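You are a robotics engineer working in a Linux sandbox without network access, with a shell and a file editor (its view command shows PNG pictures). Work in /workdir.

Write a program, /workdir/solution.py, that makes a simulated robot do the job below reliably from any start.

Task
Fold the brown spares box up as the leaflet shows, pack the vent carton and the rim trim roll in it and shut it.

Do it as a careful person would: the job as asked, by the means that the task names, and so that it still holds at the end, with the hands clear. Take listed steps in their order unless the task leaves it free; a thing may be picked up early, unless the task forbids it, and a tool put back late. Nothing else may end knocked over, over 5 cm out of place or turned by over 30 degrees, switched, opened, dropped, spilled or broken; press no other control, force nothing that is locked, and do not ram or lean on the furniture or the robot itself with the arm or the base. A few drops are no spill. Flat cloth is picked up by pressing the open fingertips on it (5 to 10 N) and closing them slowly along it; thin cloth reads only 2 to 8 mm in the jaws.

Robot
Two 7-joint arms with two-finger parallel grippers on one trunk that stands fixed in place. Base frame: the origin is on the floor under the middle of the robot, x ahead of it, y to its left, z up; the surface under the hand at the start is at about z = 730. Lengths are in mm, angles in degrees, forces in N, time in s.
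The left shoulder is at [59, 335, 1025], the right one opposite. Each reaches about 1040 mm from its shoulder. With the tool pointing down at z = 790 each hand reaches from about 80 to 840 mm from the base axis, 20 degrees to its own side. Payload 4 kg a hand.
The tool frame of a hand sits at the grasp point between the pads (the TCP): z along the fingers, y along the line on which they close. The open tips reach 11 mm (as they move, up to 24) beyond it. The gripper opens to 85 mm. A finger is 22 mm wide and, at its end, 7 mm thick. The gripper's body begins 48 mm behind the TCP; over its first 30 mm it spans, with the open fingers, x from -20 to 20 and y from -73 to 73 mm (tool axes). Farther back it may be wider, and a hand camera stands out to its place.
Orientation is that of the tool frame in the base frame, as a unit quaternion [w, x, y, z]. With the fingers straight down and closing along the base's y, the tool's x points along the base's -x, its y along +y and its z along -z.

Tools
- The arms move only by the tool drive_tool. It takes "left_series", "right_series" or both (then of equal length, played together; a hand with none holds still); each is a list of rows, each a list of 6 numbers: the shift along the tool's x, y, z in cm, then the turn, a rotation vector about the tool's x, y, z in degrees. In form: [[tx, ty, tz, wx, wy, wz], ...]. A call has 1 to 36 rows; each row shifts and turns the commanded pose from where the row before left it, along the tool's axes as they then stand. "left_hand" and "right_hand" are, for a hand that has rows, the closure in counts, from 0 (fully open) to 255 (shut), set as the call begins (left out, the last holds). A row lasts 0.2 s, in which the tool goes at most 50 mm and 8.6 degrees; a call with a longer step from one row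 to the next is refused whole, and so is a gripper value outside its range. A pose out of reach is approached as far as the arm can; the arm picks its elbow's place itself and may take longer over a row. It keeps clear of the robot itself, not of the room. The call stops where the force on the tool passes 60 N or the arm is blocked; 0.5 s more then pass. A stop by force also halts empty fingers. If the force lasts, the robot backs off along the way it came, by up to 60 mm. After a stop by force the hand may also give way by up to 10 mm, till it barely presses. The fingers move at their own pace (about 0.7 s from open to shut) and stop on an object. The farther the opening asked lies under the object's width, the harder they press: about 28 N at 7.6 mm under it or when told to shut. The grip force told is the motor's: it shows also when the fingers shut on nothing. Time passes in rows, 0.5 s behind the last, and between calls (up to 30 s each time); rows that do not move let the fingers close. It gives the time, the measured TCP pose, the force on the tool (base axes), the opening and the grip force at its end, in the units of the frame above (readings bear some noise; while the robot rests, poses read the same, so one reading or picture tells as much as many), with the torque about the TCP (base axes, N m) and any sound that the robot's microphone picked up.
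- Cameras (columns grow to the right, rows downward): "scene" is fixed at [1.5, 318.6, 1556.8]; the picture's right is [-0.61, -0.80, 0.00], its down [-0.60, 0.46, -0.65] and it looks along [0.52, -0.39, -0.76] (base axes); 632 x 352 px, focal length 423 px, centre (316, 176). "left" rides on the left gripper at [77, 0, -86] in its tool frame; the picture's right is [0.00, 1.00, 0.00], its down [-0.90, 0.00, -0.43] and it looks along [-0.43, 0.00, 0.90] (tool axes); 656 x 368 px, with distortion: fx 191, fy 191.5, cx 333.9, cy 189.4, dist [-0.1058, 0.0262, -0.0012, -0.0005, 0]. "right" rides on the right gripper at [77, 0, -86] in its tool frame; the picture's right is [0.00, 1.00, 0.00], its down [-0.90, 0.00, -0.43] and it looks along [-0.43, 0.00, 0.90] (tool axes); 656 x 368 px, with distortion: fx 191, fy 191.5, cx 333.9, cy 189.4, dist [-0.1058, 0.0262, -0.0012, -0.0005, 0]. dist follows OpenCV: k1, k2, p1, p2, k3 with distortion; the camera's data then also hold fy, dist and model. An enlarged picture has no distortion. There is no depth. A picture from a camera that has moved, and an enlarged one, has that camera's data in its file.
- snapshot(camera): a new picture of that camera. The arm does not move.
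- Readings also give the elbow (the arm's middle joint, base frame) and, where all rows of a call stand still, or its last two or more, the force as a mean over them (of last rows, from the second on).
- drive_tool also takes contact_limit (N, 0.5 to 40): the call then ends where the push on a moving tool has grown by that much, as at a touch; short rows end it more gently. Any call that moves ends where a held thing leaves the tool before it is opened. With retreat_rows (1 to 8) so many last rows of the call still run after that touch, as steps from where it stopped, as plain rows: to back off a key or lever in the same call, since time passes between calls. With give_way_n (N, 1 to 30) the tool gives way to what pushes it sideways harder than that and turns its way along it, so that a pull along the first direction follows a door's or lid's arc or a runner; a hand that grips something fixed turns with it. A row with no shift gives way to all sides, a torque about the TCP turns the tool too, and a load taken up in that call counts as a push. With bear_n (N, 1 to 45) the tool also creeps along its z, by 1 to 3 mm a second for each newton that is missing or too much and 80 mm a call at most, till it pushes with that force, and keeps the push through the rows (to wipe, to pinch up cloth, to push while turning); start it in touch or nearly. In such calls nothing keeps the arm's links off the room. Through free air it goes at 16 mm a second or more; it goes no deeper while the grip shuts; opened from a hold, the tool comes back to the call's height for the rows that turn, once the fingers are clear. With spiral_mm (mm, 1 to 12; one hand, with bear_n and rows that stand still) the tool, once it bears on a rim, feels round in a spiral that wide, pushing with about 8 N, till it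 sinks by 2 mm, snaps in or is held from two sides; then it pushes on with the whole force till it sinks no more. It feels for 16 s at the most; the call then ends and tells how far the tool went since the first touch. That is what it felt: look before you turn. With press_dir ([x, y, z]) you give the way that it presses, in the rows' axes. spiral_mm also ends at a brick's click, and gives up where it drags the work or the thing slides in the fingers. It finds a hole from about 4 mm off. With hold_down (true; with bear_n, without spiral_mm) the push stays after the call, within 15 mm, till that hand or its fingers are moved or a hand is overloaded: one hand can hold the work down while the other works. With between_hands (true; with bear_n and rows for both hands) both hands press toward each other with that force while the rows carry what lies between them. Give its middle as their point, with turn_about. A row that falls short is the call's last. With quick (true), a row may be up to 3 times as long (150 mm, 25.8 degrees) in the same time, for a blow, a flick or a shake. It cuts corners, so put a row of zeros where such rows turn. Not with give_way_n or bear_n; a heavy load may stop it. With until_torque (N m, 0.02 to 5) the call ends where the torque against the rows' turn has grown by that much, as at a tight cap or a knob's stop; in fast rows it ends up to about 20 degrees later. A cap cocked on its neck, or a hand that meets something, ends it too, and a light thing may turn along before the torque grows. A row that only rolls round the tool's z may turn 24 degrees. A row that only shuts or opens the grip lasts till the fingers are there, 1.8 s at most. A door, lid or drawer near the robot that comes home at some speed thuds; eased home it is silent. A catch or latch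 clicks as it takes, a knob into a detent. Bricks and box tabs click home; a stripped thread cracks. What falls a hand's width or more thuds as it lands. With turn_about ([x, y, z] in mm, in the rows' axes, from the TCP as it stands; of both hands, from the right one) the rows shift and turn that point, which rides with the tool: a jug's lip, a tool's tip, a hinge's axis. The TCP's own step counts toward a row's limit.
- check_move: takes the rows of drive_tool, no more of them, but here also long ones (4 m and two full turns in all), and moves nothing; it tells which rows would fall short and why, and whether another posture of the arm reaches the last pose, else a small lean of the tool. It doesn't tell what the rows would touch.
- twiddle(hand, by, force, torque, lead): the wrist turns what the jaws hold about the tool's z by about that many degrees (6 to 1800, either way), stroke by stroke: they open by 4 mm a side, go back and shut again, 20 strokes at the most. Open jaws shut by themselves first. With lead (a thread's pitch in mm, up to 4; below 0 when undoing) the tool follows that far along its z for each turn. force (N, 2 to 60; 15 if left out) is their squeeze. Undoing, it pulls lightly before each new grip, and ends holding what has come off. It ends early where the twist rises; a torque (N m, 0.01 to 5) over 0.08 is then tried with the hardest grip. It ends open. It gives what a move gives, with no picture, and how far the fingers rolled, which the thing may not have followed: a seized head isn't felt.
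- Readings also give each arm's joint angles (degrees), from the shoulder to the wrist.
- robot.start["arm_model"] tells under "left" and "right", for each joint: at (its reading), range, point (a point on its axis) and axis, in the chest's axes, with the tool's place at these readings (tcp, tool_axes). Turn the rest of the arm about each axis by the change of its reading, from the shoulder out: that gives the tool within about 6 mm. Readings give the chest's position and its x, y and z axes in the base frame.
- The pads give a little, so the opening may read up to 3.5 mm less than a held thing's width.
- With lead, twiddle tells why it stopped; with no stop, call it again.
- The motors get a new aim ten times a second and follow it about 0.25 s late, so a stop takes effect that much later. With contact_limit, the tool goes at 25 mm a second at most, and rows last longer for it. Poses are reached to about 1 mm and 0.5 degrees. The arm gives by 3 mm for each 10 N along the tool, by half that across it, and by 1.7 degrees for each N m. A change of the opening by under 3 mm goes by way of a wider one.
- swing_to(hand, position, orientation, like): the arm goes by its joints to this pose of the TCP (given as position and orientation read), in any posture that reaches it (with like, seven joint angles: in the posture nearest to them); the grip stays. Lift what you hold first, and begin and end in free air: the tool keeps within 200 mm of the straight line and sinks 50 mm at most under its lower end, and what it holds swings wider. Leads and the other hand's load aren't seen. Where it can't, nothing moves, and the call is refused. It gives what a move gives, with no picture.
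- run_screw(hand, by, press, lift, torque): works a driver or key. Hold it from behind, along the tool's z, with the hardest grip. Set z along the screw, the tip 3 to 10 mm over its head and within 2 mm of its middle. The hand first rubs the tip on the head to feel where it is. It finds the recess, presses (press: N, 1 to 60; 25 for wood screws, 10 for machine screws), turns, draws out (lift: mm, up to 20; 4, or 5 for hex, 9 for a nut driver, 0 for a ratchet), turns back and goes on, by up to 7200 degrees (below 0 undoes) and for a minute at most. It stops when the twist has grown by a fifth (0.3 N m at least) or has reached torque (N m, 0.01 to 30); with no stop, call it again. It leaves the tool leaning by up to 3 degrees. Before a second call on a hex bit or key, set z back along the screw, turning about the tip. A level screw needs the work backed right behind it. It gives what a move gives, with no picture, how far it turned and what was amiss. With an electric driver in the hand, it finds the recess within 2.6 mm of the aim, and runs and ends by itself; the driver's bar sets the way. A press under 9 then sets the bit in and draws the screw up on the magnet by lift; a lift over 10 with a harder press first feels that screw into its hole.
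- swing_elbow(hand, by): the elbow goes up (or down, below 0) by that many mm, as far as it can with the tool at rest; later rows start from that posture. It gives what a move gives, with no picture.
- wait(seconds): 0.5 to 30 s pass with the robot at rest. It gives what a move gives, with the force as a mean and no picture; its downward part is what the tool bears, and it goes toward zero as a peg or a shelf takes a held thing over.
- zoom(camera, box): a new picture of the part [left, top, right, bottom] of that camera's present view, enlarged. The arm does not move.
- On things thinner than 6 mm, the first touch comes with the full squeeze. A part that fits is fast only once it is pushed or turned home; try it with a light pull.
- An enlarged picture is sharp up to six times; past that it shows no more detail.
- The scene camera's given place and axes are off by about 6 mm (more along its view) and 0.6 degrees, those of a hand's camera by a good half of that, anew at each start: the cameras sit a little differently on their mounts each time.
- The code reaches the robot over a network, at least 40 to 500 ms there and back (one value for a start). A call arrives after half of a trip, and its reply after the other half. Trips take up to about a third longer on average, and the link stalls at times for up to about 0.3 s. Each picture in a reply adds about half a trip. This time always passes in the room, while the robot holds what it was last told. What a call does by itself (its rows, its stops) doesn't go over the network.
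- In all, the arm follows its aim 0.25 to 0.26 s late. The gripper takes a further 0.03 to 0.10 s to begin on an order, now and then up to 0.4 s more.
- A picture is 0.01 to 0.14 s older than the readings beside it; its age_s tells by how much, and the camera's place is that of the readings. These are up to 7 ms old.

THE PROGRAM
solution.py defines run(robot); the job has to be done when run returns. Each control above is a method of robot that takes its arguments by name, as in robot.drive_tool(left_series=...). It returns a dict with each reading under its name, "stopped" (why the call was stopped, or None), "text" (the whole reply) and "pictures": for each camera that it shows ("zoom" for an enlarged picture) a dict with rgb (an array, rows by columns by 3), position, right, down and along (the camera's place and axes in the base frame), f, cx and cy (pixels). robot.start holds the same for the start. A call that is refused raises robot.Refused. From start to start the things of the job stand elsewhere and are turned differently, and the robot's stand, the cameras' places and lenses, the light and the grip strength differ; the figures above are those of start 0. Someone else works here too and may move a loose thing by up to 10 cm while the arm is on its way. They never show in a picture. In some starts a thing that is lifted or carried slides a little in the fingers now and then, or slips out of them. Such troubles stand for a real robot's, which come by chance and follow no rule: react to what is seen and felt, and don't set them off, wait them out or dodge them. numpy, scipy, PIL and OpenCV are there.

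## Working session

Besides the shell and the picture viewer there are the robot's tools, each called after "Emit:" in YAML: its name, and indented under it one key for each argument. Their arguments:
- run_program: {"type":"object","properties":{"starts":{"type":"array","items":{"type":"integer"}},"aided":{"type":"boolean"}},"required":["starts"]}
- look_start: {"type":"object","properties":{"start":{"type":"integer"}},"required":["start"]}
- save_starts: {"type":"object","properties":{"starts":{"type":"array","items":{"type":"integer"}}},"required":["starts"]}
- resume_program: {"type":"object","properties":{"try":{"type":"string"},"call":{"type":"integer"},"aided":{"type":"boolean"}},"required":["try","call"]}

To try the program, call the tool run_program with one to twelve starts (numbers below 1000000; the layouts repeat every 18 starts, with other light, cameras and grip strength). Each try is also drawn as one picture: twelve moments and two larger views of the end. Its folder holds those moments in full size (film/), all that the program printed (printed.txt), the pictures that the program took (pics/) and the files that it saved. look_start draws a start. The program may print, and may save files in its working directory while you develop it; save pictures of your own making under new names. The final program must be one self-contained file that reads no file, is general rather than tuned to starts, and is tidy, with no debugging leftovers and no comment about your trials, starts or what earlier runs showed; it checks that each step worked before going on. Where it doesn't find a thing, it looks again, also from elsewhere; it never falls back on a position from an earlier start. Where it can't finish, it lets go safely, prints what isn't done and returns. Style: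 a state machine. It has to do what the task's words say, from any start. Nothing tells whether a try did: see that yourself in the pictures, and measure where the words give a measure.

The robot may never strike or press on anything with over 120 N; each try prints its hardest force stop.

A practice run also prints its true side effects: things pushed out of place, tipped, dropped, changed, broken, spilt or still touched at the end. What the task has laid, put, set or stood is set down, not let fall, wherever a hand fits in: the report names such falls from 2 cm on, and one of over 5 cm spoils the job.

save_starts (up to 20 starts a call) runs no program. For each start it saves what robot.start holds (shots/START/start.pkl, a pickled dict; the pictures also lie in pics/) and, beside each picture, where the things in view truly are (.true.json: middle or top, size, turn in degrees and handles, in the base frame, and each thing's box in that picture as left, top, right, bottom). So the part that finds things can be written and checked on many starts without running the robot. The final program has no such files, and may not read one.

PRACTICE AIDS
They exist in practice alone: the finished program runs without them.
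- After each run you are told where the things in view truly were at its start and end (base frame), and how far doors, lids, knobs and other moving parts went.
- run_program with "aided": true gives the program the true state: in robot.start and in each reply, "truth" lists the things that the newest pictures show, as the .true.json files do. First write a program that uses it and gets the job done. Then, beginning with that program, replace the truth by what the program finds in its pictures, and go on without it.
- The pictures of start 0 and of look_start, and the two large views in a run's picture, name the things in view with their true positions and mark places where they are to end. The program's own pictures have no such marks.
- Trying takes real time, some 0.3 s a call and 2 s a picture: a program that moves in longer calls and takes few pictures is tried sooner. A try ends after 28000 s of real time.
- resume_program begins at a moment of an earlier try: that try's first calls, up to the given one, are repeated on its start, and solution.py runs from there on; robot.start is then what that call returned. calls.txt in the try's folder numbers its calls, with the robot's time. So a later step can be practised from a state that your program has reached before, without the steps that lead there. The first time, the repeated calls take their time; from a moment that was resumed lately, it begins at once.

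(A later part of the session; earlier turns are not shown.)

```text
truly, parts that move: brown spares box right lid wing turns from 90 (shut) to 0 (open) degrees: 0 at the start, 0 to 169.8 on the way, 96 at the end; brown spares box right back ear turns from 90 (shut) to 0 (open) degrees: 0 at the start, -35.3 to 168.4 on the way, 89.4 at the end; brown spares box lid turns from 90 (shut) to 0 (open) degrees: 0 at the start, -0.8 to 93.8 on the way, 93.8 at the end; brown spares box inner wall turns from 90 (shut) to 0 (open) degrees: 0 at the start, 0 to 109.5 on the way, 85.5 at the end; brown spares box back wall turns from 90 (shut) to 0 (open) degrees: -0 at the start, -1.8 to 90.6 on the way, 87.3 at the end; brown spares box right front ear turns from 90 (shut) to 0 (open) degrees: -0 at the start, -35.4 to 166.8 on the way, 89.6 at the end; brown spares box wall top turns from 90 (shut) to 0 (open) degrees: -0 at the start, -0 to 97.9 on the way, 93.6 at the end; brown spares box lid flap turns from 90 (shut) to 0 (open) degrees: 0 at the start, 0 to 108.7 on the way, 85.8 at the end
fold the far side: the things are not where the work needs them
The box is packed and shut.

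start 1019: the program ran to its end; ended at 719 s after 396 calls; force stops 0; side effects: none; picture: runs/075_start1019/film.png
truly, at the start (base frame, mm): brown spares box middle [594.0, -95.0, 731.0], turned 157.0 degrees; vent carton middle [453.0, 147.0, 744.0], turned -36.0 degrees; brown spares box inside top [593.0, -96.0, 733.0], turned 157.0 degrees; rim trim roll middle [727.0, 183.0, 740.0], turned -45.0 degrees; brown spares box right back ear middle [444.0, -144.0, 731.0], turned to 0.0 degrees (shut 90.0, open 0.0); brown spares box right lid wing middle [413.0, -242.0, 731.0], turned to 0.0 degrees (shut 90.0, open 0.0); brown spares box back wall middle [553.0, -191.0, 731.0], turned to -0.0 degrees (shut 90.0, open 0.0); brown spares box right side middle [484.0, -48.0, 731.0], turned to 0.0 degrees (shut 90.0, open 0.0); brown spares box lid middle [515.0, -282.0, 731.0], turned to 0.0 degrees (shut 90.0, open 0.0); brown spares box right front ear middle [525.0, 50.0, 731.0], turned to -0.0 degrees (shut 90.0, open 0.0); brown spares box lid flap middle [478.0, -369.0, 731.0], turned to 0.0 degrees (shut 90.0, open 0.0); brown spares box inner wall middle [654.0, 49.0, 731.0], turned to 0.0 degrees (shut 90.0, open 0.0); brown spares box wall top middle [644.0, 26.0, 731.0], turned to -0.0 degrees (shut 90.0, open 0.0); brown spares box left back ear middle [663.0, -236.0, 731.0], turned to 0.0 degrees (shut 90.0, open 0.0); brown spares box left lid wing middle [615.0, -327.0, 731.0], turned to 0.0 degrees (shut 90.0, open 0.0); brown spares box front wall middle [634.0, 2.0, 731.0], turned to -0.0 degrees (shut 90.0, open 0.0)
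truly, at the end (base frame, mm): brown spares box middle [524.0, -104.0, 731.0], turned -179.0 degrees; brown spares box inside top [524.0, -106.0, 733.0], turned -179.0 degrees; brown spares box wall top middle [524.0, -26.0, 776.0], turned to 93.6 degrees (shut 90.0, open 0.0); brown spares box front wall middle [524.0, -22.0, 754.0], turned to 89.4 degrees (shut 90.0, open 0.0); brown spares box inner wall middle [524.0, -29.0, 754.0], turned to 85.5 degrees (shut 90.0, open 0.0); brown spares box lid flap middle [524.0, -34.0, 754.0], turned to 85.4 degrees (shut 90.0, open 0.0); brown spares box back wall middle [525.0, -187.0, 754.0], turned to 87.3 degrees (shut 90.0, open 0.0); brown spares box lid middle [524.0, -111.0, 774.0], turned to 94.2 degrees (shut 90.0, open 0.0); brown spares box left side middle [621.0, -103.0, 754.0], turned to 89.8 degrees (shut 90.0, open 0.0); brown spares box right lid wing middle [434.0, -110.0, 757.0], turned to 96.5 degrees (shut 90.0, open 0.0); brown spares box right side middle [428.0, -105.0, 754.0], turned to 89.6 degrees (shut 90.0, open 0.0); spares box leaflet middle [892.0, -157.0, 863.0], turned -95.0 degrees
truly, parts that move: brown spares box right back ear turns from 90 (shut) to 0 (open) degrees: 0 at the start, -26.9 to 167.7 on the way, 89.4 at the end; brown spares box right lid wing turns from 90 (shut) to 0 (open) degrees: 0 at the start, 0 to 172 on the way, 96.5 at the end; brown spares box back wall turns from 90 (shut) to 0 (open) degrees: -0 at the start, -2.3 to 90.6 on the way, 87.3 at the end; brown spares box right side turns from 90 (shut) to 0 (open) degrees: 0 at the start, 0 to 145.7 on the way, 89.6 at the end; brown spares box lid turns from 90 (shut) to 0 (open) degrees: 0 at the start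, -1.4 to 94.2 on the way, 94.2 at the end; brown spares box right front ear turns from 90 (shut) to 0 (open) degrees: -0 at the start, -26.9 to 169 on the way, 89.6 at the end; brown spares box lid flap turns from 90 (shut) to 0 (open) degrees: 0 at the start, 0 to 108.3 on the way, 85.4 at the end; brown spares box inner wall turns from 90 (shut) to 0 (open) degrees: 0 at the start, 0 to 109.2 on the way, 85.5 at the end
fold the far side: the things are not where the work needs them
The box is packed and shut.

start 1020: the program ran to its end; ended at 694 s after 377 calls; force stops 0; side effects: none; picture: runs/075_start1020/film.png
truly, at the start (base frame, mm): brown spares box middle [549.0, -30.0, 731.0], turned 173.0 degrees; vent carton middle [403.0, 155.0, 744.0], turned 8.0 degrees; brown spares box inside top [549.0, -32.0, 733.0], turned 173.0 degrees; rim trim roll middle [479.0, 242.0, 740.0], turned 171.0 degrees; brown spares box right back ear middle [418.0, -119.0, 731.0], turned to 0.0 degrees (shut 90.0, open 0.0); brown spares box back wall middle [536.0, -134.0, 731.0], turned to -0.0 degrees (shut 90.0, open 0.0); brown spares box right side middle [431.0, -16.0, 731.0], turned to 0.0 degrees (shut 90.0, open 0.0); brown spares box right lid wing middle [416.0, -222.0, 731.0], turned to 0.0 degrees (shut 90.0, open 0.0); brown spares box lid middle [524.0, -232.0, 731.0], turned to 0.0 degrees (shut 90.0, open 0.0); brown spares box right front ear middle [444.0, 90.0, 731.0], turned to -0.0 degrees (shut 90.0, open 0.0); brown spares box left back ear middle [654.0, -148.0, 731.0], turned to 0.0 degrees (shut 90.0, open 0.0); brown spares box front wall middle [561.0, 73.0, 731.0], turned to -0.0 degrees (shut 90.0, open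 0.0); brown spares box lid flap middle [513.0, -326.0, 731.0], turned to 0.0 degrees (shut 90.0, open 0.0); brown spares box left side middle [667.0, -45.0, 731.0], turned to 0.0 degrees (shut 90.0, open 0.0); brown spares box left lid wing middle [632.0, -248.0, 731.0], turned to 0.0 degrees (shut 90.0, open 0.0); brown spares box wall top middle [565.0, 99.0, 731.0], turned to -0.0 degrees (shut 90.0, open 0.0)
truly, at the end (base frame, mm): brown spares box inside top [533.0, -82.0, 733.0], turned -180.0 degrees; brown spares box wall top middle [533.0, -2.0, 776.0], turned to 93.6 degrees (shut 90.0, open 0.0); brown spares box front wall middle [533.0, 1.0, 754.0], turned to 89.4 degrees (shut 90.0, open 0.0); brown spares box inner wall middle [533.0, -6.0, 754.0], turned to 85.5 degrees (shut 90.0, open 0.0); brown spares box lid flap middle [533.0, -10.0, 755.0], turned to 85.6 degrees (shut 90.0, open 0.0); brown spares box back wall middle [533.0, -163.0, 754.0], turned to 87.3 degrees (shut 90.0, open 0.0); brown spares box lid middle [533.0, -88.0, 775.0], turned to 94.0 degrees (shut 90.0, open 0.0); brown spares box left side middle [629.0, -81.0, 754.0], turned to 89.6 degrees (shut 90.0, open 0.0); brown spares box right lid wing middle [442.0, -85.0, 758.0], turned to 96.1 degrees (shut 90.0, open 0.0); brown spares box right side middle [436.0, -81.0, 754.0], turned to 89.6 degrees (shut 90.0, open 0.0); spares box leaflet middle [854.0, -44.0, 863.0], turned -94.0 degrees
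truly, parts that move: brown spares box right back ear turns from 90 (shut) to 0 (open) degrees: 0 at the start, -27.9 to 168.9 on the way, 89.4 at the end; brown spares box back wall turns from 90 (shut) to 0 (open) degrees: -0 at the start, -2 to 90.6 on the way, 87.3 at the end; brown spares box right side turns from 90 (shut) to 0 (open) degrees: 0 at the start, 0 to 146.3 on the way, 89.6 at the end; brown spares box right lid wing turns from 90 (shut) to 0 (open) degrees: 0 at the start, 0 to 169.9 on the way, 96.1 at the end; brown spares box lid turns from 90 (shut) to 0 (open) degrees: 0 at the start, -0.6 to 94 on the way, 94 at the end; brown spares box right front ear turns from 90 (shut) to 0 (open) degrees: -0 at the start, -27.9 to 165.9 on the way, 89.6 at the end; brown spares box left back ear turns from 90 (shut) to 0 (open) degrees: 0 at the start, -28 to 167.9 on the way, 89.4 at the end; brown spares box front wall turns from 90 (shut) to 0 (open) degrees: -0 at the start, -0.1 to 91.2 on the way, 89.4 at the end
fold the far side: the things are not where the work needs them
The box is packed and shut.

start 1021: the program ran to its end; ended at 851 s after 417 calls; force stops 0; side effects: none; picture: runs/075_start1021/film.png
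truly, at the start (base frame, mm): brown spares box middle [420.0, -3.0, 731.0], turned -150.0 degrees; vent carton middle [373.0, 298.0, 744.0], turned -118.0 degrees; brown spares box inside top [421.0, -4.0, 733.0], turned -150.0 degrees; rim trim roll middle [576.0, 188.0, 740.0], turned -156.0 degrees; brown spares box back wall middle [472.0, -94.0, 731.0], turned to -0.0 degrees (shut 90.0, open 0.0); brown spares box left back ear middle [575.0, -34.0, 731.0], turned to 0.0 degrees (shut 90.0, open 0.0); brown spares box lid middle [521.0, -180.0, 731.0], turned to 0.0 degrees (shut 90.0, open 0.0); brown spares box left lid wing middle [617.0, -128.0, 731.0], turned to 0.0 degrees (shut 90.0, open 0.0); spares box leaflet middle [750.0, -85.0, 863.0], turned -85.0 degrees; brown spares box left side middle [524.0, 56.0, 731.0], turned to 0.0 degrees (shut 90.0, open 0.0); brown spares box lid flap middle [568.0, -262.0, 731.0], turned to 0.0 degrees (shut 90.0, open 0.0); brown spares box right lid wing middle [427.0, -236.0, 731.0], turned to 0.0 degrees (shut 90.0, open 0.0); brown spares box right back ear middle [368.0, -152.0, 731.0], turned to 0.0 degrees (shut 90.0, open 0.0); brown spares box right side middle [317.0, -62.0, 731.0], turned to 0.0 degrees (shut 90.0, open 0.0); brown spares box front wall middle [369.0, 88.0, 731.0], turned to -0.0 degrees (shut 90.0, open 0.0); brown spares box left front ear middle [471.0, 149.0, 731.0], turned to -0.0 degrees (shut 90.0, open 0.0)
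truly, at the end (base frame, mm): brown spares box inside top [453.0, -202.0, 733.0], turned -178.0 degrees; brown spares box wall top middle [451.0, -122.0, 776.0], turned to 93.6 degrees (shut 90.0, open 0.0); brown spares box front wall middle [451.0, -118.0, 754.0], turned to 89.4 degrees (shut 90.0, open 0.0); brown spares box lid flap middle [451.0, -130.0, 755.0], turned to 85.8 degrees (shut 90.0, open 0.0); brown spares box inner wall middle [451.0, -126.0, 754.0], turned to 85.5 degrees (shut 90.0, open 0.0); brown spares box back wall middle [456.0, -283.0, 754.0], turned to 87.3 degrees (shut 90.0, open 0.0); brown spares box lid middle [454.0, -207.0, 775.0], turned to 93.8 degrees (shut 90.0, open 0.0); brown spares box left side middle [550.0, -198.0, 754.0], turned to 89.6 degrees (shut 90.0, open 0.0); brown spares box right lid wing middle [363.0, -207.0, 758.0], turned to 96.2 degrees (shut 90.0, open 0.0); brown spares box right side middle [357.0, -203.0, 754.0], turned to 89.6 degrees (shut 90.0, open 0.0); spares box leaflet middle [750.0, -85.0, 863.0], turned -85.0 degrees
truly, parts that move: brown spares box back wall turns from 90 (shut) to 0 (open) degrees: -0 at the start, -1.8 to 90.6 on the way, 87.3 at the end; brown spares box left back ear turns from 90 (shut) to 0 (open) degrees: 0 at the start, -38.1 to 165.8 on the way, 89.4 at the end; brown spares box lid turns from 90 (shut) to 0 (open) degrees: 0 at the start, -0.6 to 93.8 on the way, 93.8 at the end; brown spares box left lid wing turns from 90 (shut) to 0 (open) degrees: 0 at the start, 0 to 172 on the way, 97.6 at the end; brown spares box left side turns from 90 (shut) to 0 (open) degrees: 0 at the start, 0 to 148.9 on the way, 89.6 at the end; brown spares box lid flap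 turns from 90 (shut) to 0 (open) degrees: 0 at the start, 0 to 109.5 on the way, 85.8 at the end; brown spares box right lid wing turns from 90 (shut) to 0 (open) degrees: 0 at the start, 0 to 169.9 on the way, 96.2 at the end; brown spares box right back ear turns from 90 (shut) to 0 (open) degrees: 0 at the start, -23.5 to 169.3 on the way, 89.4 at the end
fold the far side: the things are not where the work needs them
roll the front wall: the inner wall did not come down
The box is packed and shut.

start 1022: the program ran to its end; ended at 723 s after 381 calls; force stops 0; side effects: none; picture: runs/075_start1022/film.png
truly, at the start (base frame, mm): brown spares box middle [420.0, -48.0, 731.0], turned -153.0 degrees; vent carton middle [434.0, 330.0, 744.0], turned 114.0 degrees; brown spares box inside top [421.0, -49.0, 733.0], turned -153.0 degrees; rim trim roll middle [395.0, 219.0, 740.0], turned -126.0 degrees; brown spares box back wall middle [467.0, -141.0, 731.0], turned to -0.0 degrees (shut 90.0, open 0.0); brown spares box left front ear middle [478.0, 101.0, 731.0], turned to -0.0 degrees (shut 90.0, open 0.0); brown spares box right back ear middle [360.0, -194.0, 731.0], turned to 0.0 degrees (shut 90.0, open 0.0); brown spares box left back ear middle [573.0, -87.0, 731.0], turned to 0.0 degrees (shut 90.0, open 0.0); brown spares box right side middle [313.0, -101.0, 731.0], turned to 0.0 degrees (shut 90.0, open 0.0); brown spares box lid middle [511.0, -229.0, 731.0], turned to 0.0 degrees (shut 90.0, open 0.0); brown spares box left side middle [526.0, 6.0, 731.0], turned to 0.0 degrees (shut 90.0, open 0.0); brown spares box right lid wing middle [415.0, -281.0, 731.0], turned to 0.0 degrees (shut 90.0, open 0.0);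 brown spares box front wall middle [373.0, 45.0, 731.0], turned to -0.0 degrees (shut 90.0, open 0.0); brown spares box left lid wing middle [610.0, -183.0, 731.0], turned to 0.0 degrees (shut 90.0, open 0.0); brown spares box wall top middle [361.0, 69.0, 731.0], turned to -0.0 degrees (shut 90.0, open 0.0); brown spares box right front ear middle [266.0, -6.0, 731.0], turned to -0.0 degrees (shut 90.0, open 0.0)
truly, at the end (base frame, mm): brown spares box inside top [432.0, -13.0, 733.0], turned -177.0 degrees; brown spares box wall top middle [428.0, 67.0, 776.0], turned to 93.5 degrees (shut 90.0, open 0.0); brown spares box front wall middle [428.0, 71.0, 754.0], turned to 89.4 degrees (shut 90.0, open 0.0); brown spares box inner wall middle [428.0, 63.0, 754.0], turned to 85.6 degrees (shut 90.0, open 0.0); brown spares box lid flap middle [428.0, 59.0, 755.0], turned to 85.6 degrees (shut 90.0, open 0.0); brown spares box back wall middle [437.0, -94.0, 754.0], turned to 87.3 degrees (shut 90.0, open 0.0); brown spares box lid middle [433.0, -18.0, 775.0], turned to 94.0 degrees (shut 90.0, open 0.0); brown spares box left side middle [529.0, -6.0, 754.0], turned to 90.1 degrees (shut 90.0, open 0.0); brown spares box right lid wing middle [343.0, -21.0, 758.0], turned to 97.1 degrees (shut 90.0, open 0.0); brown spares box right side middle [336.0, -17.0, 754.0], turned to 89.6 degrees (shut 90.0, open 0.0); spares box leaflet middle [757.0, -122.0, 863.0], turned -84.0 degrees
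truly, parts that move: brown spares box back wall turns from 90 (shut) to 0 (open) degrees: -0 at the start, -2.5 to 90.6 on the way, 87.3 at the end; brown spares box left front ear turns from 90 (shut) to 0 (open) degrees: -0 at the start, -34.5 to 166.9 on the way, 89.6 at the end; brown spares box right back ear turns from 90 (shut) to 0 (open) degrees: 0 at the start, -26.1 to 167.3 on the way, 89.4 at the end; brown spares box left back ear turns from 90 (shut) to 0 (open) degrees: 0 at the start, -34.5 to 166.5 on the way, 89.4 at the end; brown spares box right side turns from 90 (shut) to 0 (open) degrees: 0 at the start, 0 to 145.4 on the way, 89.6 at the end; brown spares box lid turns from 90 (shut) to 0 (open) degrees: 0 at the start, -1.2 to 94 on the way, 94 at the end; brown spares box left side turns from 90 (shut) to 0 (open) degrees: 0 at the start, 0 to 148.1 on the way, 90.1 at the end; brown spares box right lid wing turns from 90 (shut) to 0 (open) degrees: 0 at the start, 0 to 172 on the way, 97.1 at the end
fold the far side: the things are not where the work needs them
The box is packed and shut.

start 1023: the program ran to its end; ended at 791 s after 375 calls; force stops 0; side effects: none; picture: runs/075_start1023/film.png
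truly, at the start (base frame, mm): brown spares box middle [441.0, -223.0, 731.0], turned -174.0 degrees; vent carton middle [338.0, 181.0, 744.0], turned -58.0 degrees; brown spares box inside top [441.0, -224.0, 733.0], turned -174.0 degrees; rim trim roll middle [475.0, 92.0, 740.0], turned 98.0 degrees; brown spares box back wall middle [452.0, -326.0, 731.0], turned to -0.0 degrees (shut 90.0, open 0.0); brown spares box left back ear middle [570.0, -312.0, 731.0], turned to 0.0 degrees (shut 90.0, open 0.0); brown spares box inner wall middle [423.0, -68.0, 731.0], turned to 0.0 degrees (shut 90.0, open 0.0); brown spares box left side middle [559.0, -209.0, 731.0], turned to 0.0 degrees (shut 90.0, open 0.0); brown spares box left front ear middle [547.0, -103.0, 731.0], turned to -0.0 degrees (shut 90.0, open 0.0); brown spares box wall top middle [426.0, -93.0, 731.0], turned to -0.0 degrees (shut 90.0, open 0.0); brown spares box right back ear middle [334.0, -339.0, 731.0], turned to 0.0 degrees (shut 90.0, open 0.0); brown spares box lid middle [463.0, -425.0, 731.0], turned to 0.0 degrees (shut 90.0, open 0.0); brown spares box right side middle [322.0, -236.0, 731.0], turned to 0.0 degrees (shut 90.0, open 0.0); brown spares box front wall middle [429.0, -119.0, 731.0], turned to -0.0 degrees (shut 90.0, open 0.0); brown spares box left lid wing middle [572.0, -415.0, 731.0], turned to 0.0 degrees (shut 90.0, open 0.0); brown spares box right lid wing middle [355.0, -440.0, 731.0], turned to 0.0 degrees (shut 90.0, open 0.0)
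truly, at the end (base frame, mm): brown spares box inside top [458.0, -173.0, 733.0], turned -179.0 degrees; brown spares box wall top middle [456.0, -93.0, 776.0], turned to 93.7 degrees (shut 90.0, open 0.0); brown spares box front wall middle [456.0, -90.0, 754.0], turned to 89.4 degrees (shut 90.0, open 0.0); brown spares box inner wall middle [456.0, -97.0, 754.0], turned to 85.4 degrees (shut 90.0, open 0.0); brown spares box lid flap middle [456.0, -101.0, 755.0], turned to 85.6 degrees (shut 90.0, open 0.0); brown spares box back wall middle [460.0, -254.0, 754.0], turned to 87.3 degrees (shut 90.0, open 0.0); brown spares box lid middle [458.0, -179.0, 775.0], turned to 94.0 degrees (shut 90.0, open 0.0); brown spares box left side middle [555.0, -169.0, 754.0], turned to 89.7 degrees (shut 90.0, open 0.0); brown spares box right lid wing middle [368.0, -178.0, 758.0], turned to 97.4 degrees (shut 90.0, open 0.0); brown spares box right side middle [361.0, -174.0, 754.0], turned to 89.7 degrees (shut 90.0, open 0.0); spares box leaflet middle [799.0, -240.0, 863.0], turned -90.0 degrees
truly, parts that move: brown spares box back wall turns from 90 (shut) to 0 (open) degrees: -0 at the start, -2.1 to 90.6 on the way, 87.3 at the end; brown spares box left back ear turns from 90 (shut) to 0 (open) degrees: 0 at the start, -27.9 to 167.3 on the way, 89.4 at the end; brown spares box inner wall turns from 90 (shut) to 0 (open) degrees: 0 at the start, 0 to 109 on the way, 85.4 at the end; brown spares box left side turns from 90 (shut) to 0 (open) degrees: 0 at the start, 0 to 146.3 on the way, 89.7 at the end; brown spares box left front ear turns from 90 (shut) to 0 (open) degrees: -0 at the start, -27.9 to 167.2 on the way, 89.6 at the end; brown spares box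 wall top turns from 90 (shut) to 0 (open) degrees: -0 at the start, -0 to 97.7 on the way, 93.7 at the end; brown spares box right back ear turns from 90 (shut) to 0 (open) degrees: 0 at the start, -27.9 to 169.1 on the way, 89.4 at the end; brown spares box lid turns from 90 (shut) to 0 (open) degrees: 0 at the start, -1 to 94 on the way, 94 at the end
fold the far side: the things are not where the work needs them
The box is packed and shut.

start 1024: the program ran to its end; ended at 682 s after 376 calls; force stops 0; side effects: none; picture: runs/075_start1024/film.png
truly, at the start (base frame, mm): brown spares box middle [506.0, -81.0, 731.0], turned 171.0 degrees; vent carton middle [434.0, 290.0, 744.0], turned 63.0 degrees; brown spares box inside top [506.0, -82.0, 733.0], turned 171.0 degrees; rim trim roll middle [593.0, 163.0, 740.0], turned -92.0 degrees; brown spares box back wall middle [489.0, -184.0, 731.0], turned to -0.0 degrees (shut 90.0, open 0.0); brown spares box lid middle [473.0, -281.0, 731.0], turned to 0.0 degrees (shut 90.0, open 0.0); brown spares box left back ear middle [607.0, -202.0, 731.0], turned to 0.0 degrees (shut 90.0, open 0.0); brown spares box left lid wing middle [581.0, -302.0, 731.0], turned to 0.0 degrees (shut 90.0, open 0.0); brown spares box right back ear middle [372.0, -164.0, 731.0], turned to 0.0 degrees (shut 90.0, open 0.0); brown spares box inner wall middle [531.0, 73.0, 731.0], turned to 0.0 degrees (shut 90.0, open 0.0); brown spares box right lid wing middle [365.0, -267.0, 731.0], turned to 0.0 degrees (shut 90.0, open 0.0); brown spares box left side middle [624.0, -100.0, 731.0], turned to 0.0 degrees (shut 90.0, open 0.0); brown spares box wall top middle [527.0, 48.0, 731.0], turned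 to -0.0 degrees (shut 90.0, open 0.0); brown spares box lid flap middle [458.0, -375.0, 731.0], turned to 0.0 degrees (shut 90.0, open 0.0); brown spares box right side middle [389.0, -62.0, 731.0], turned to 0.0 degrees (shut 90.0, open 0.0); brown spares box front wall middle [523.0, 22.0, 731.0], turned to -0.0 degrees (shut 90.0, open 0.0)
truly, at the end (base frame, mm): brown spares box inside top [488.0, -96.0, 733.0], turned -179.0 degrees; brown spares box wall top middle [487.0, -16.0, 776.0], turned to 93.2 degrees (shut 90.0, open 0.0); brown spares box front wall middle [487.0, -12.0, 754.0], turned to 89.4 degrees (shut 90.0, open 0.0); brown spares box lid flap middle [487.0, -24.0, 755.0], turned to 85.8 degrees (shut 90.0, open 0.0); brown spares box inner wall middle [487.0, -19.0, 754.0], turned to 85.9 degrees (shut 90.0, open 0.0); brown spares box back wall middle [489.0, -177.0, 754.0], turned to 87.3 degrees (shut 90.0, open 0.0); brown spares box lid middle [488.0, -101.0, 775.0], turned to 93.8 degrees (shut 90.0, open 0.0); brown spares box left side middle [585.0, -93.0, 754.0], turned to 89.6 degrees (shut 90.0, open 0.0); brown spares box right lid wing middle [398.0, -100.0, 758.0], turned to 97.1 degrees (shut 90.0, open 0.0); brown spares box right side middle [391.0, -95.0, 754.0], turned to 89.6 degrees (shut 90.0, open 0.0); spares box leaflet middle [805.0, -155.0, 863.0], turned -92.0 degrees
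truly, parts that move: brown spares box back wall turns from 90 (shut) to 0 (open) degrees: -0 at the start, -1.9 to 90.6 on the way, 87.3 at the end; brown spares box lid turns from 90 (shut) to 0 (open) degrees: 0 at the start, -0.6 to 93.8 on the way, 93.8 at the end; brown spares box left back ear turns from 90 (shut) to 0 (open) degrees: 0 at the start, -27.9 to 166.1 on the way, 89.4 at the end; brown spares box left lid wing turns from 90 (shut) to 0 (open) degrees: 0 at the start, 0 to 172 on the way, 97 at the end; brown spares box right back ear turns from 90 (shut) to 0 (open) degrees: 0 at the start, -27.1 to 168.2 on the way, 89.4 at the end; brown spares box inner wall turns from 90 (shut) to 0 (open) degrees: 0 at the start, 0 to 109.7 on the way, 85.9 at the end; brown spares box right lid wing turns from 90 (shut) to 0 (open) degrees: 0 at the start, 0 to 172 on the way, 97.1 at the end; brown spares box left side turns from 90 (shut) to 0 (open) degrees: 0 at the start, 0 to 146.4 on the way, 89.6 at the end
fold the far side: the things are not where the work needs them
The box is packed and shut.
```

```bash
cd /workdir; for d in runs/07[345]_*; do cmp -s solution.py $d/solution.py || echo "DIFFERS $d"; done; ls -d runs/07[345]_* | wc -l; cat runs/07[345]_*/printed.txt | sort | uniq -c | sort -rn; python3 dev/ends.py 075
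```

```text
36
     36 fold the far side: the things are not where the work needs them
     36 The box is packed and shut.
      5 shut the lid: the box is hard to reach
      1 roll the front wall: the inner wall did not come down
      1 roll the front wall: the front wall slipped from under the finger
      1 pack the vent carton: stopped in row 14 (left hand): the held thing left the tool; the commanded pose is now the measured one
```

View /workdir/m1.png

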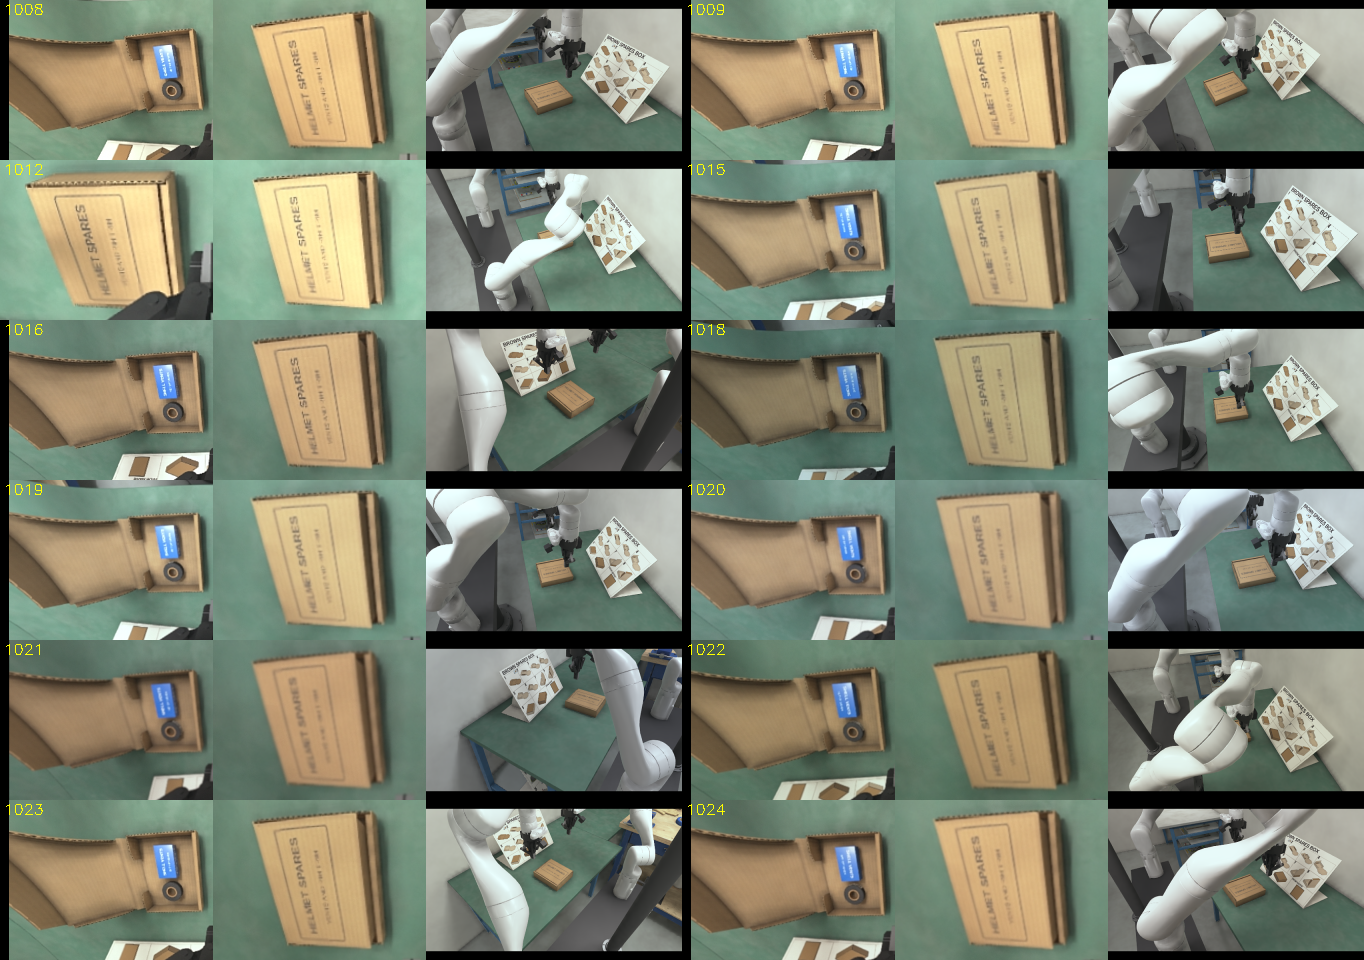

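```bash
cd /workdir && cmp solution.py dev/final_073.py && echo same && wc -l solution.py && ls runs/075_start1012 && ls runs/075_start1012/pics/*.png | tail -16 && echo ---- && cat runs/075_start1012/printed.txt | tail -40
```

```text
same
1750 solution.py
calls.txt
film
film.png
pics
printed.txt
solution.py
runs/075_start1012/pics/343_right.png
runs/075_start1012/pics/348_left.png
runs/075_start1012/pics/352_left.png
runs/075_start1012/pics/353_right.png
runs/075_start1012/pics/356_left.png
runs/075_start1012/pics/358_left.png
runs/075_start1012/pics/365_left.png
runs/075_start1012/pics/366_right.png
runs/075_start1012/pics/371_left.png
runs/075_start1012/pics/375_left.png
runs/075_start1012/pics/376_right.png
runs/075_start1012/pics/382_right.png
runs/075_start1012/pics/400_left.png
runs/075_start1012/pics/401_right.png
runs/075_start1012/pics/406_left.png
runs/075_start1012/pics/407_right.png
----
fold the far side: the things are not where the work needs them
The box is packed and shut.
```

```bash
cd /workdir && for d in runs/073_* runs/074_* runs/075_*; do echo "$d: $(tr '\n' '|' < $d/printed.txt)"; done; echo; grep -n "not where the work needs them" solution.py
```

```text
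runs/073_start108: fold the far side: the things are not where the work needs them|The box is packed and shut.|
runs/073_start109: fold the far side: the things are not where the work needs them|roll the front wall: the front wall slipped from under the finger|The box is packed and shut.|
runs/073_start110: fold the far side: the things are not where the work needs them|The box is packed and shut.|
runs/073_start111: fold the far side: the things are not where the work needs them|The box is packed and shut.|
runs/073_start112: fold the far side: the things are not where the work needs them|The box is packed and shut.|
runs/073_start113: fold the far side: the things are not where the work needs them|The box is packed and shut.|
runs/073_start114: fold the far side: the things are not where the work needs them|The box is packed and shut.|
runs/073_start115: fold the far side: the things are not where the work needs them|The box is packed and shut.|
runs/073_start116: fold the far side: the things are not where the work needs them|The box is packed and shut.|
runs/073_start117: fold the far side: the things are not where the work needs them|shut the lid: the box is hard to reach|The box is packed and shut.|
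runs/073_start118: fold the far side: the things are not where the work needs them|The box is packed and shut.|
runs/073_start119: fold the far side: the things are not where the work needs them|pack the vent carton: stopped in row 14 (left hand): the held thing left the tool; the commanded pose is now the measured one|The box is packed and shut.|
runs/074_start120: fold the far side: the things are not where the work needs them|The box is packed and shut.|
runs/074_start121: fold the far side: the things are not where the work needs them|The box is packed and shut.|
runs/074_start122: fold the far side: the things are not where the work needs them|The box is packed and shut.|
runs/074_start123: fold the far side: the things are not where the work needs them|The box is packed and shut.|
runs/074_start124: fold the far side: the things are not where the work needs them|The box is packed and shut.|
runs/074_start125: fold the far side: the things are not where the work needs them|shut the lid: the box is hard to reach|The box is packed and shut.|
runs/074_start128: fold the far side: the things are not where the work needs them|The box is packed and shut.|
runs/074_start129: fold the far side: the things are not where the work needs them|The box is packed and shut.|
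runs/074_start131: fold the far side: the things are not where the work needs them|The box is packed and shut.|
runs/074_start132: fold the far side: the things are not where the work needs them|shut the lid: the box is hard to reach|The box is packed and shut.|
runs/074_start135: fold the far side: the things are not where the work needs them|shut the lid: the box is hard to reach|The box is packed and shut.|
runs/074_start143: fold the far side: the things are not where the work needs them|shut the lid: the box is hard to reach|The box is packed and shut.|
runs/075_start1008: fold the far side: the things are not where the work needs them|The box is packed and shut.|
runs/075_start1009: fold the far side: the things are not where the work needs them|The box is packed and shut.|
runs/075_start1012: fold the far side: the things are not where the work needs them|The box is packed and shut.|
runs/075_start1015: fold the far side: the things are not where the work needs them|The box is packed and shut.|
runs/075_start1016: fold the far side: the things are not where the work needs them|The box is packed and shut.|
runs/075_start1018: fold the far side: the things are not where the work needs them|The box is packed and shut.|
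runs/075_start1019: fold the far side: the things are not where the work needs them|The box is packed and shut.|
runs/075_start1020: fold the far side: the things are not where the work needs them|The box is packed and shut.|
runs/075_start1021: fold the far side: the things are not where the work needs them|roll the front wall: the inner wall did not come down|The box is packed and shut.|
runs/075_start1022: fold the far side: the things are not where the work needs them|The box is packed and shut.|
runs/075_start1023: fold the far side: the things are not where the work needs them|The box is packed and shut.|
runs/075_start1024: fold the far side: the things are not where the work needs them|The box is packed and shut.|

876:            raise Misplaced("the things are not where the work needs them")
```

```bash
cd /workdir && python3 - <<'E'
import glob
from PIL import Image, ImageDraw
fs=sorted(glob.glob('runs/075_start1012/pics/*.png'))
print(len(fs))
sel=fs[-28:-4]
W,H=492,276
im=Image.new('RGB',(W*4,H*6))
for i,f in enumerate(sel):
    p=Image.open(f).convert('RGB').resize((W,H))
    ImageDraw.Draw(p).text((4,4),f.split('/')[-1],fill=(255,255,0))
    im.paste(p,((i%4)*W,(i//4)*H))
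im.save('dev/m1012.png')
E
```

```text
88
```

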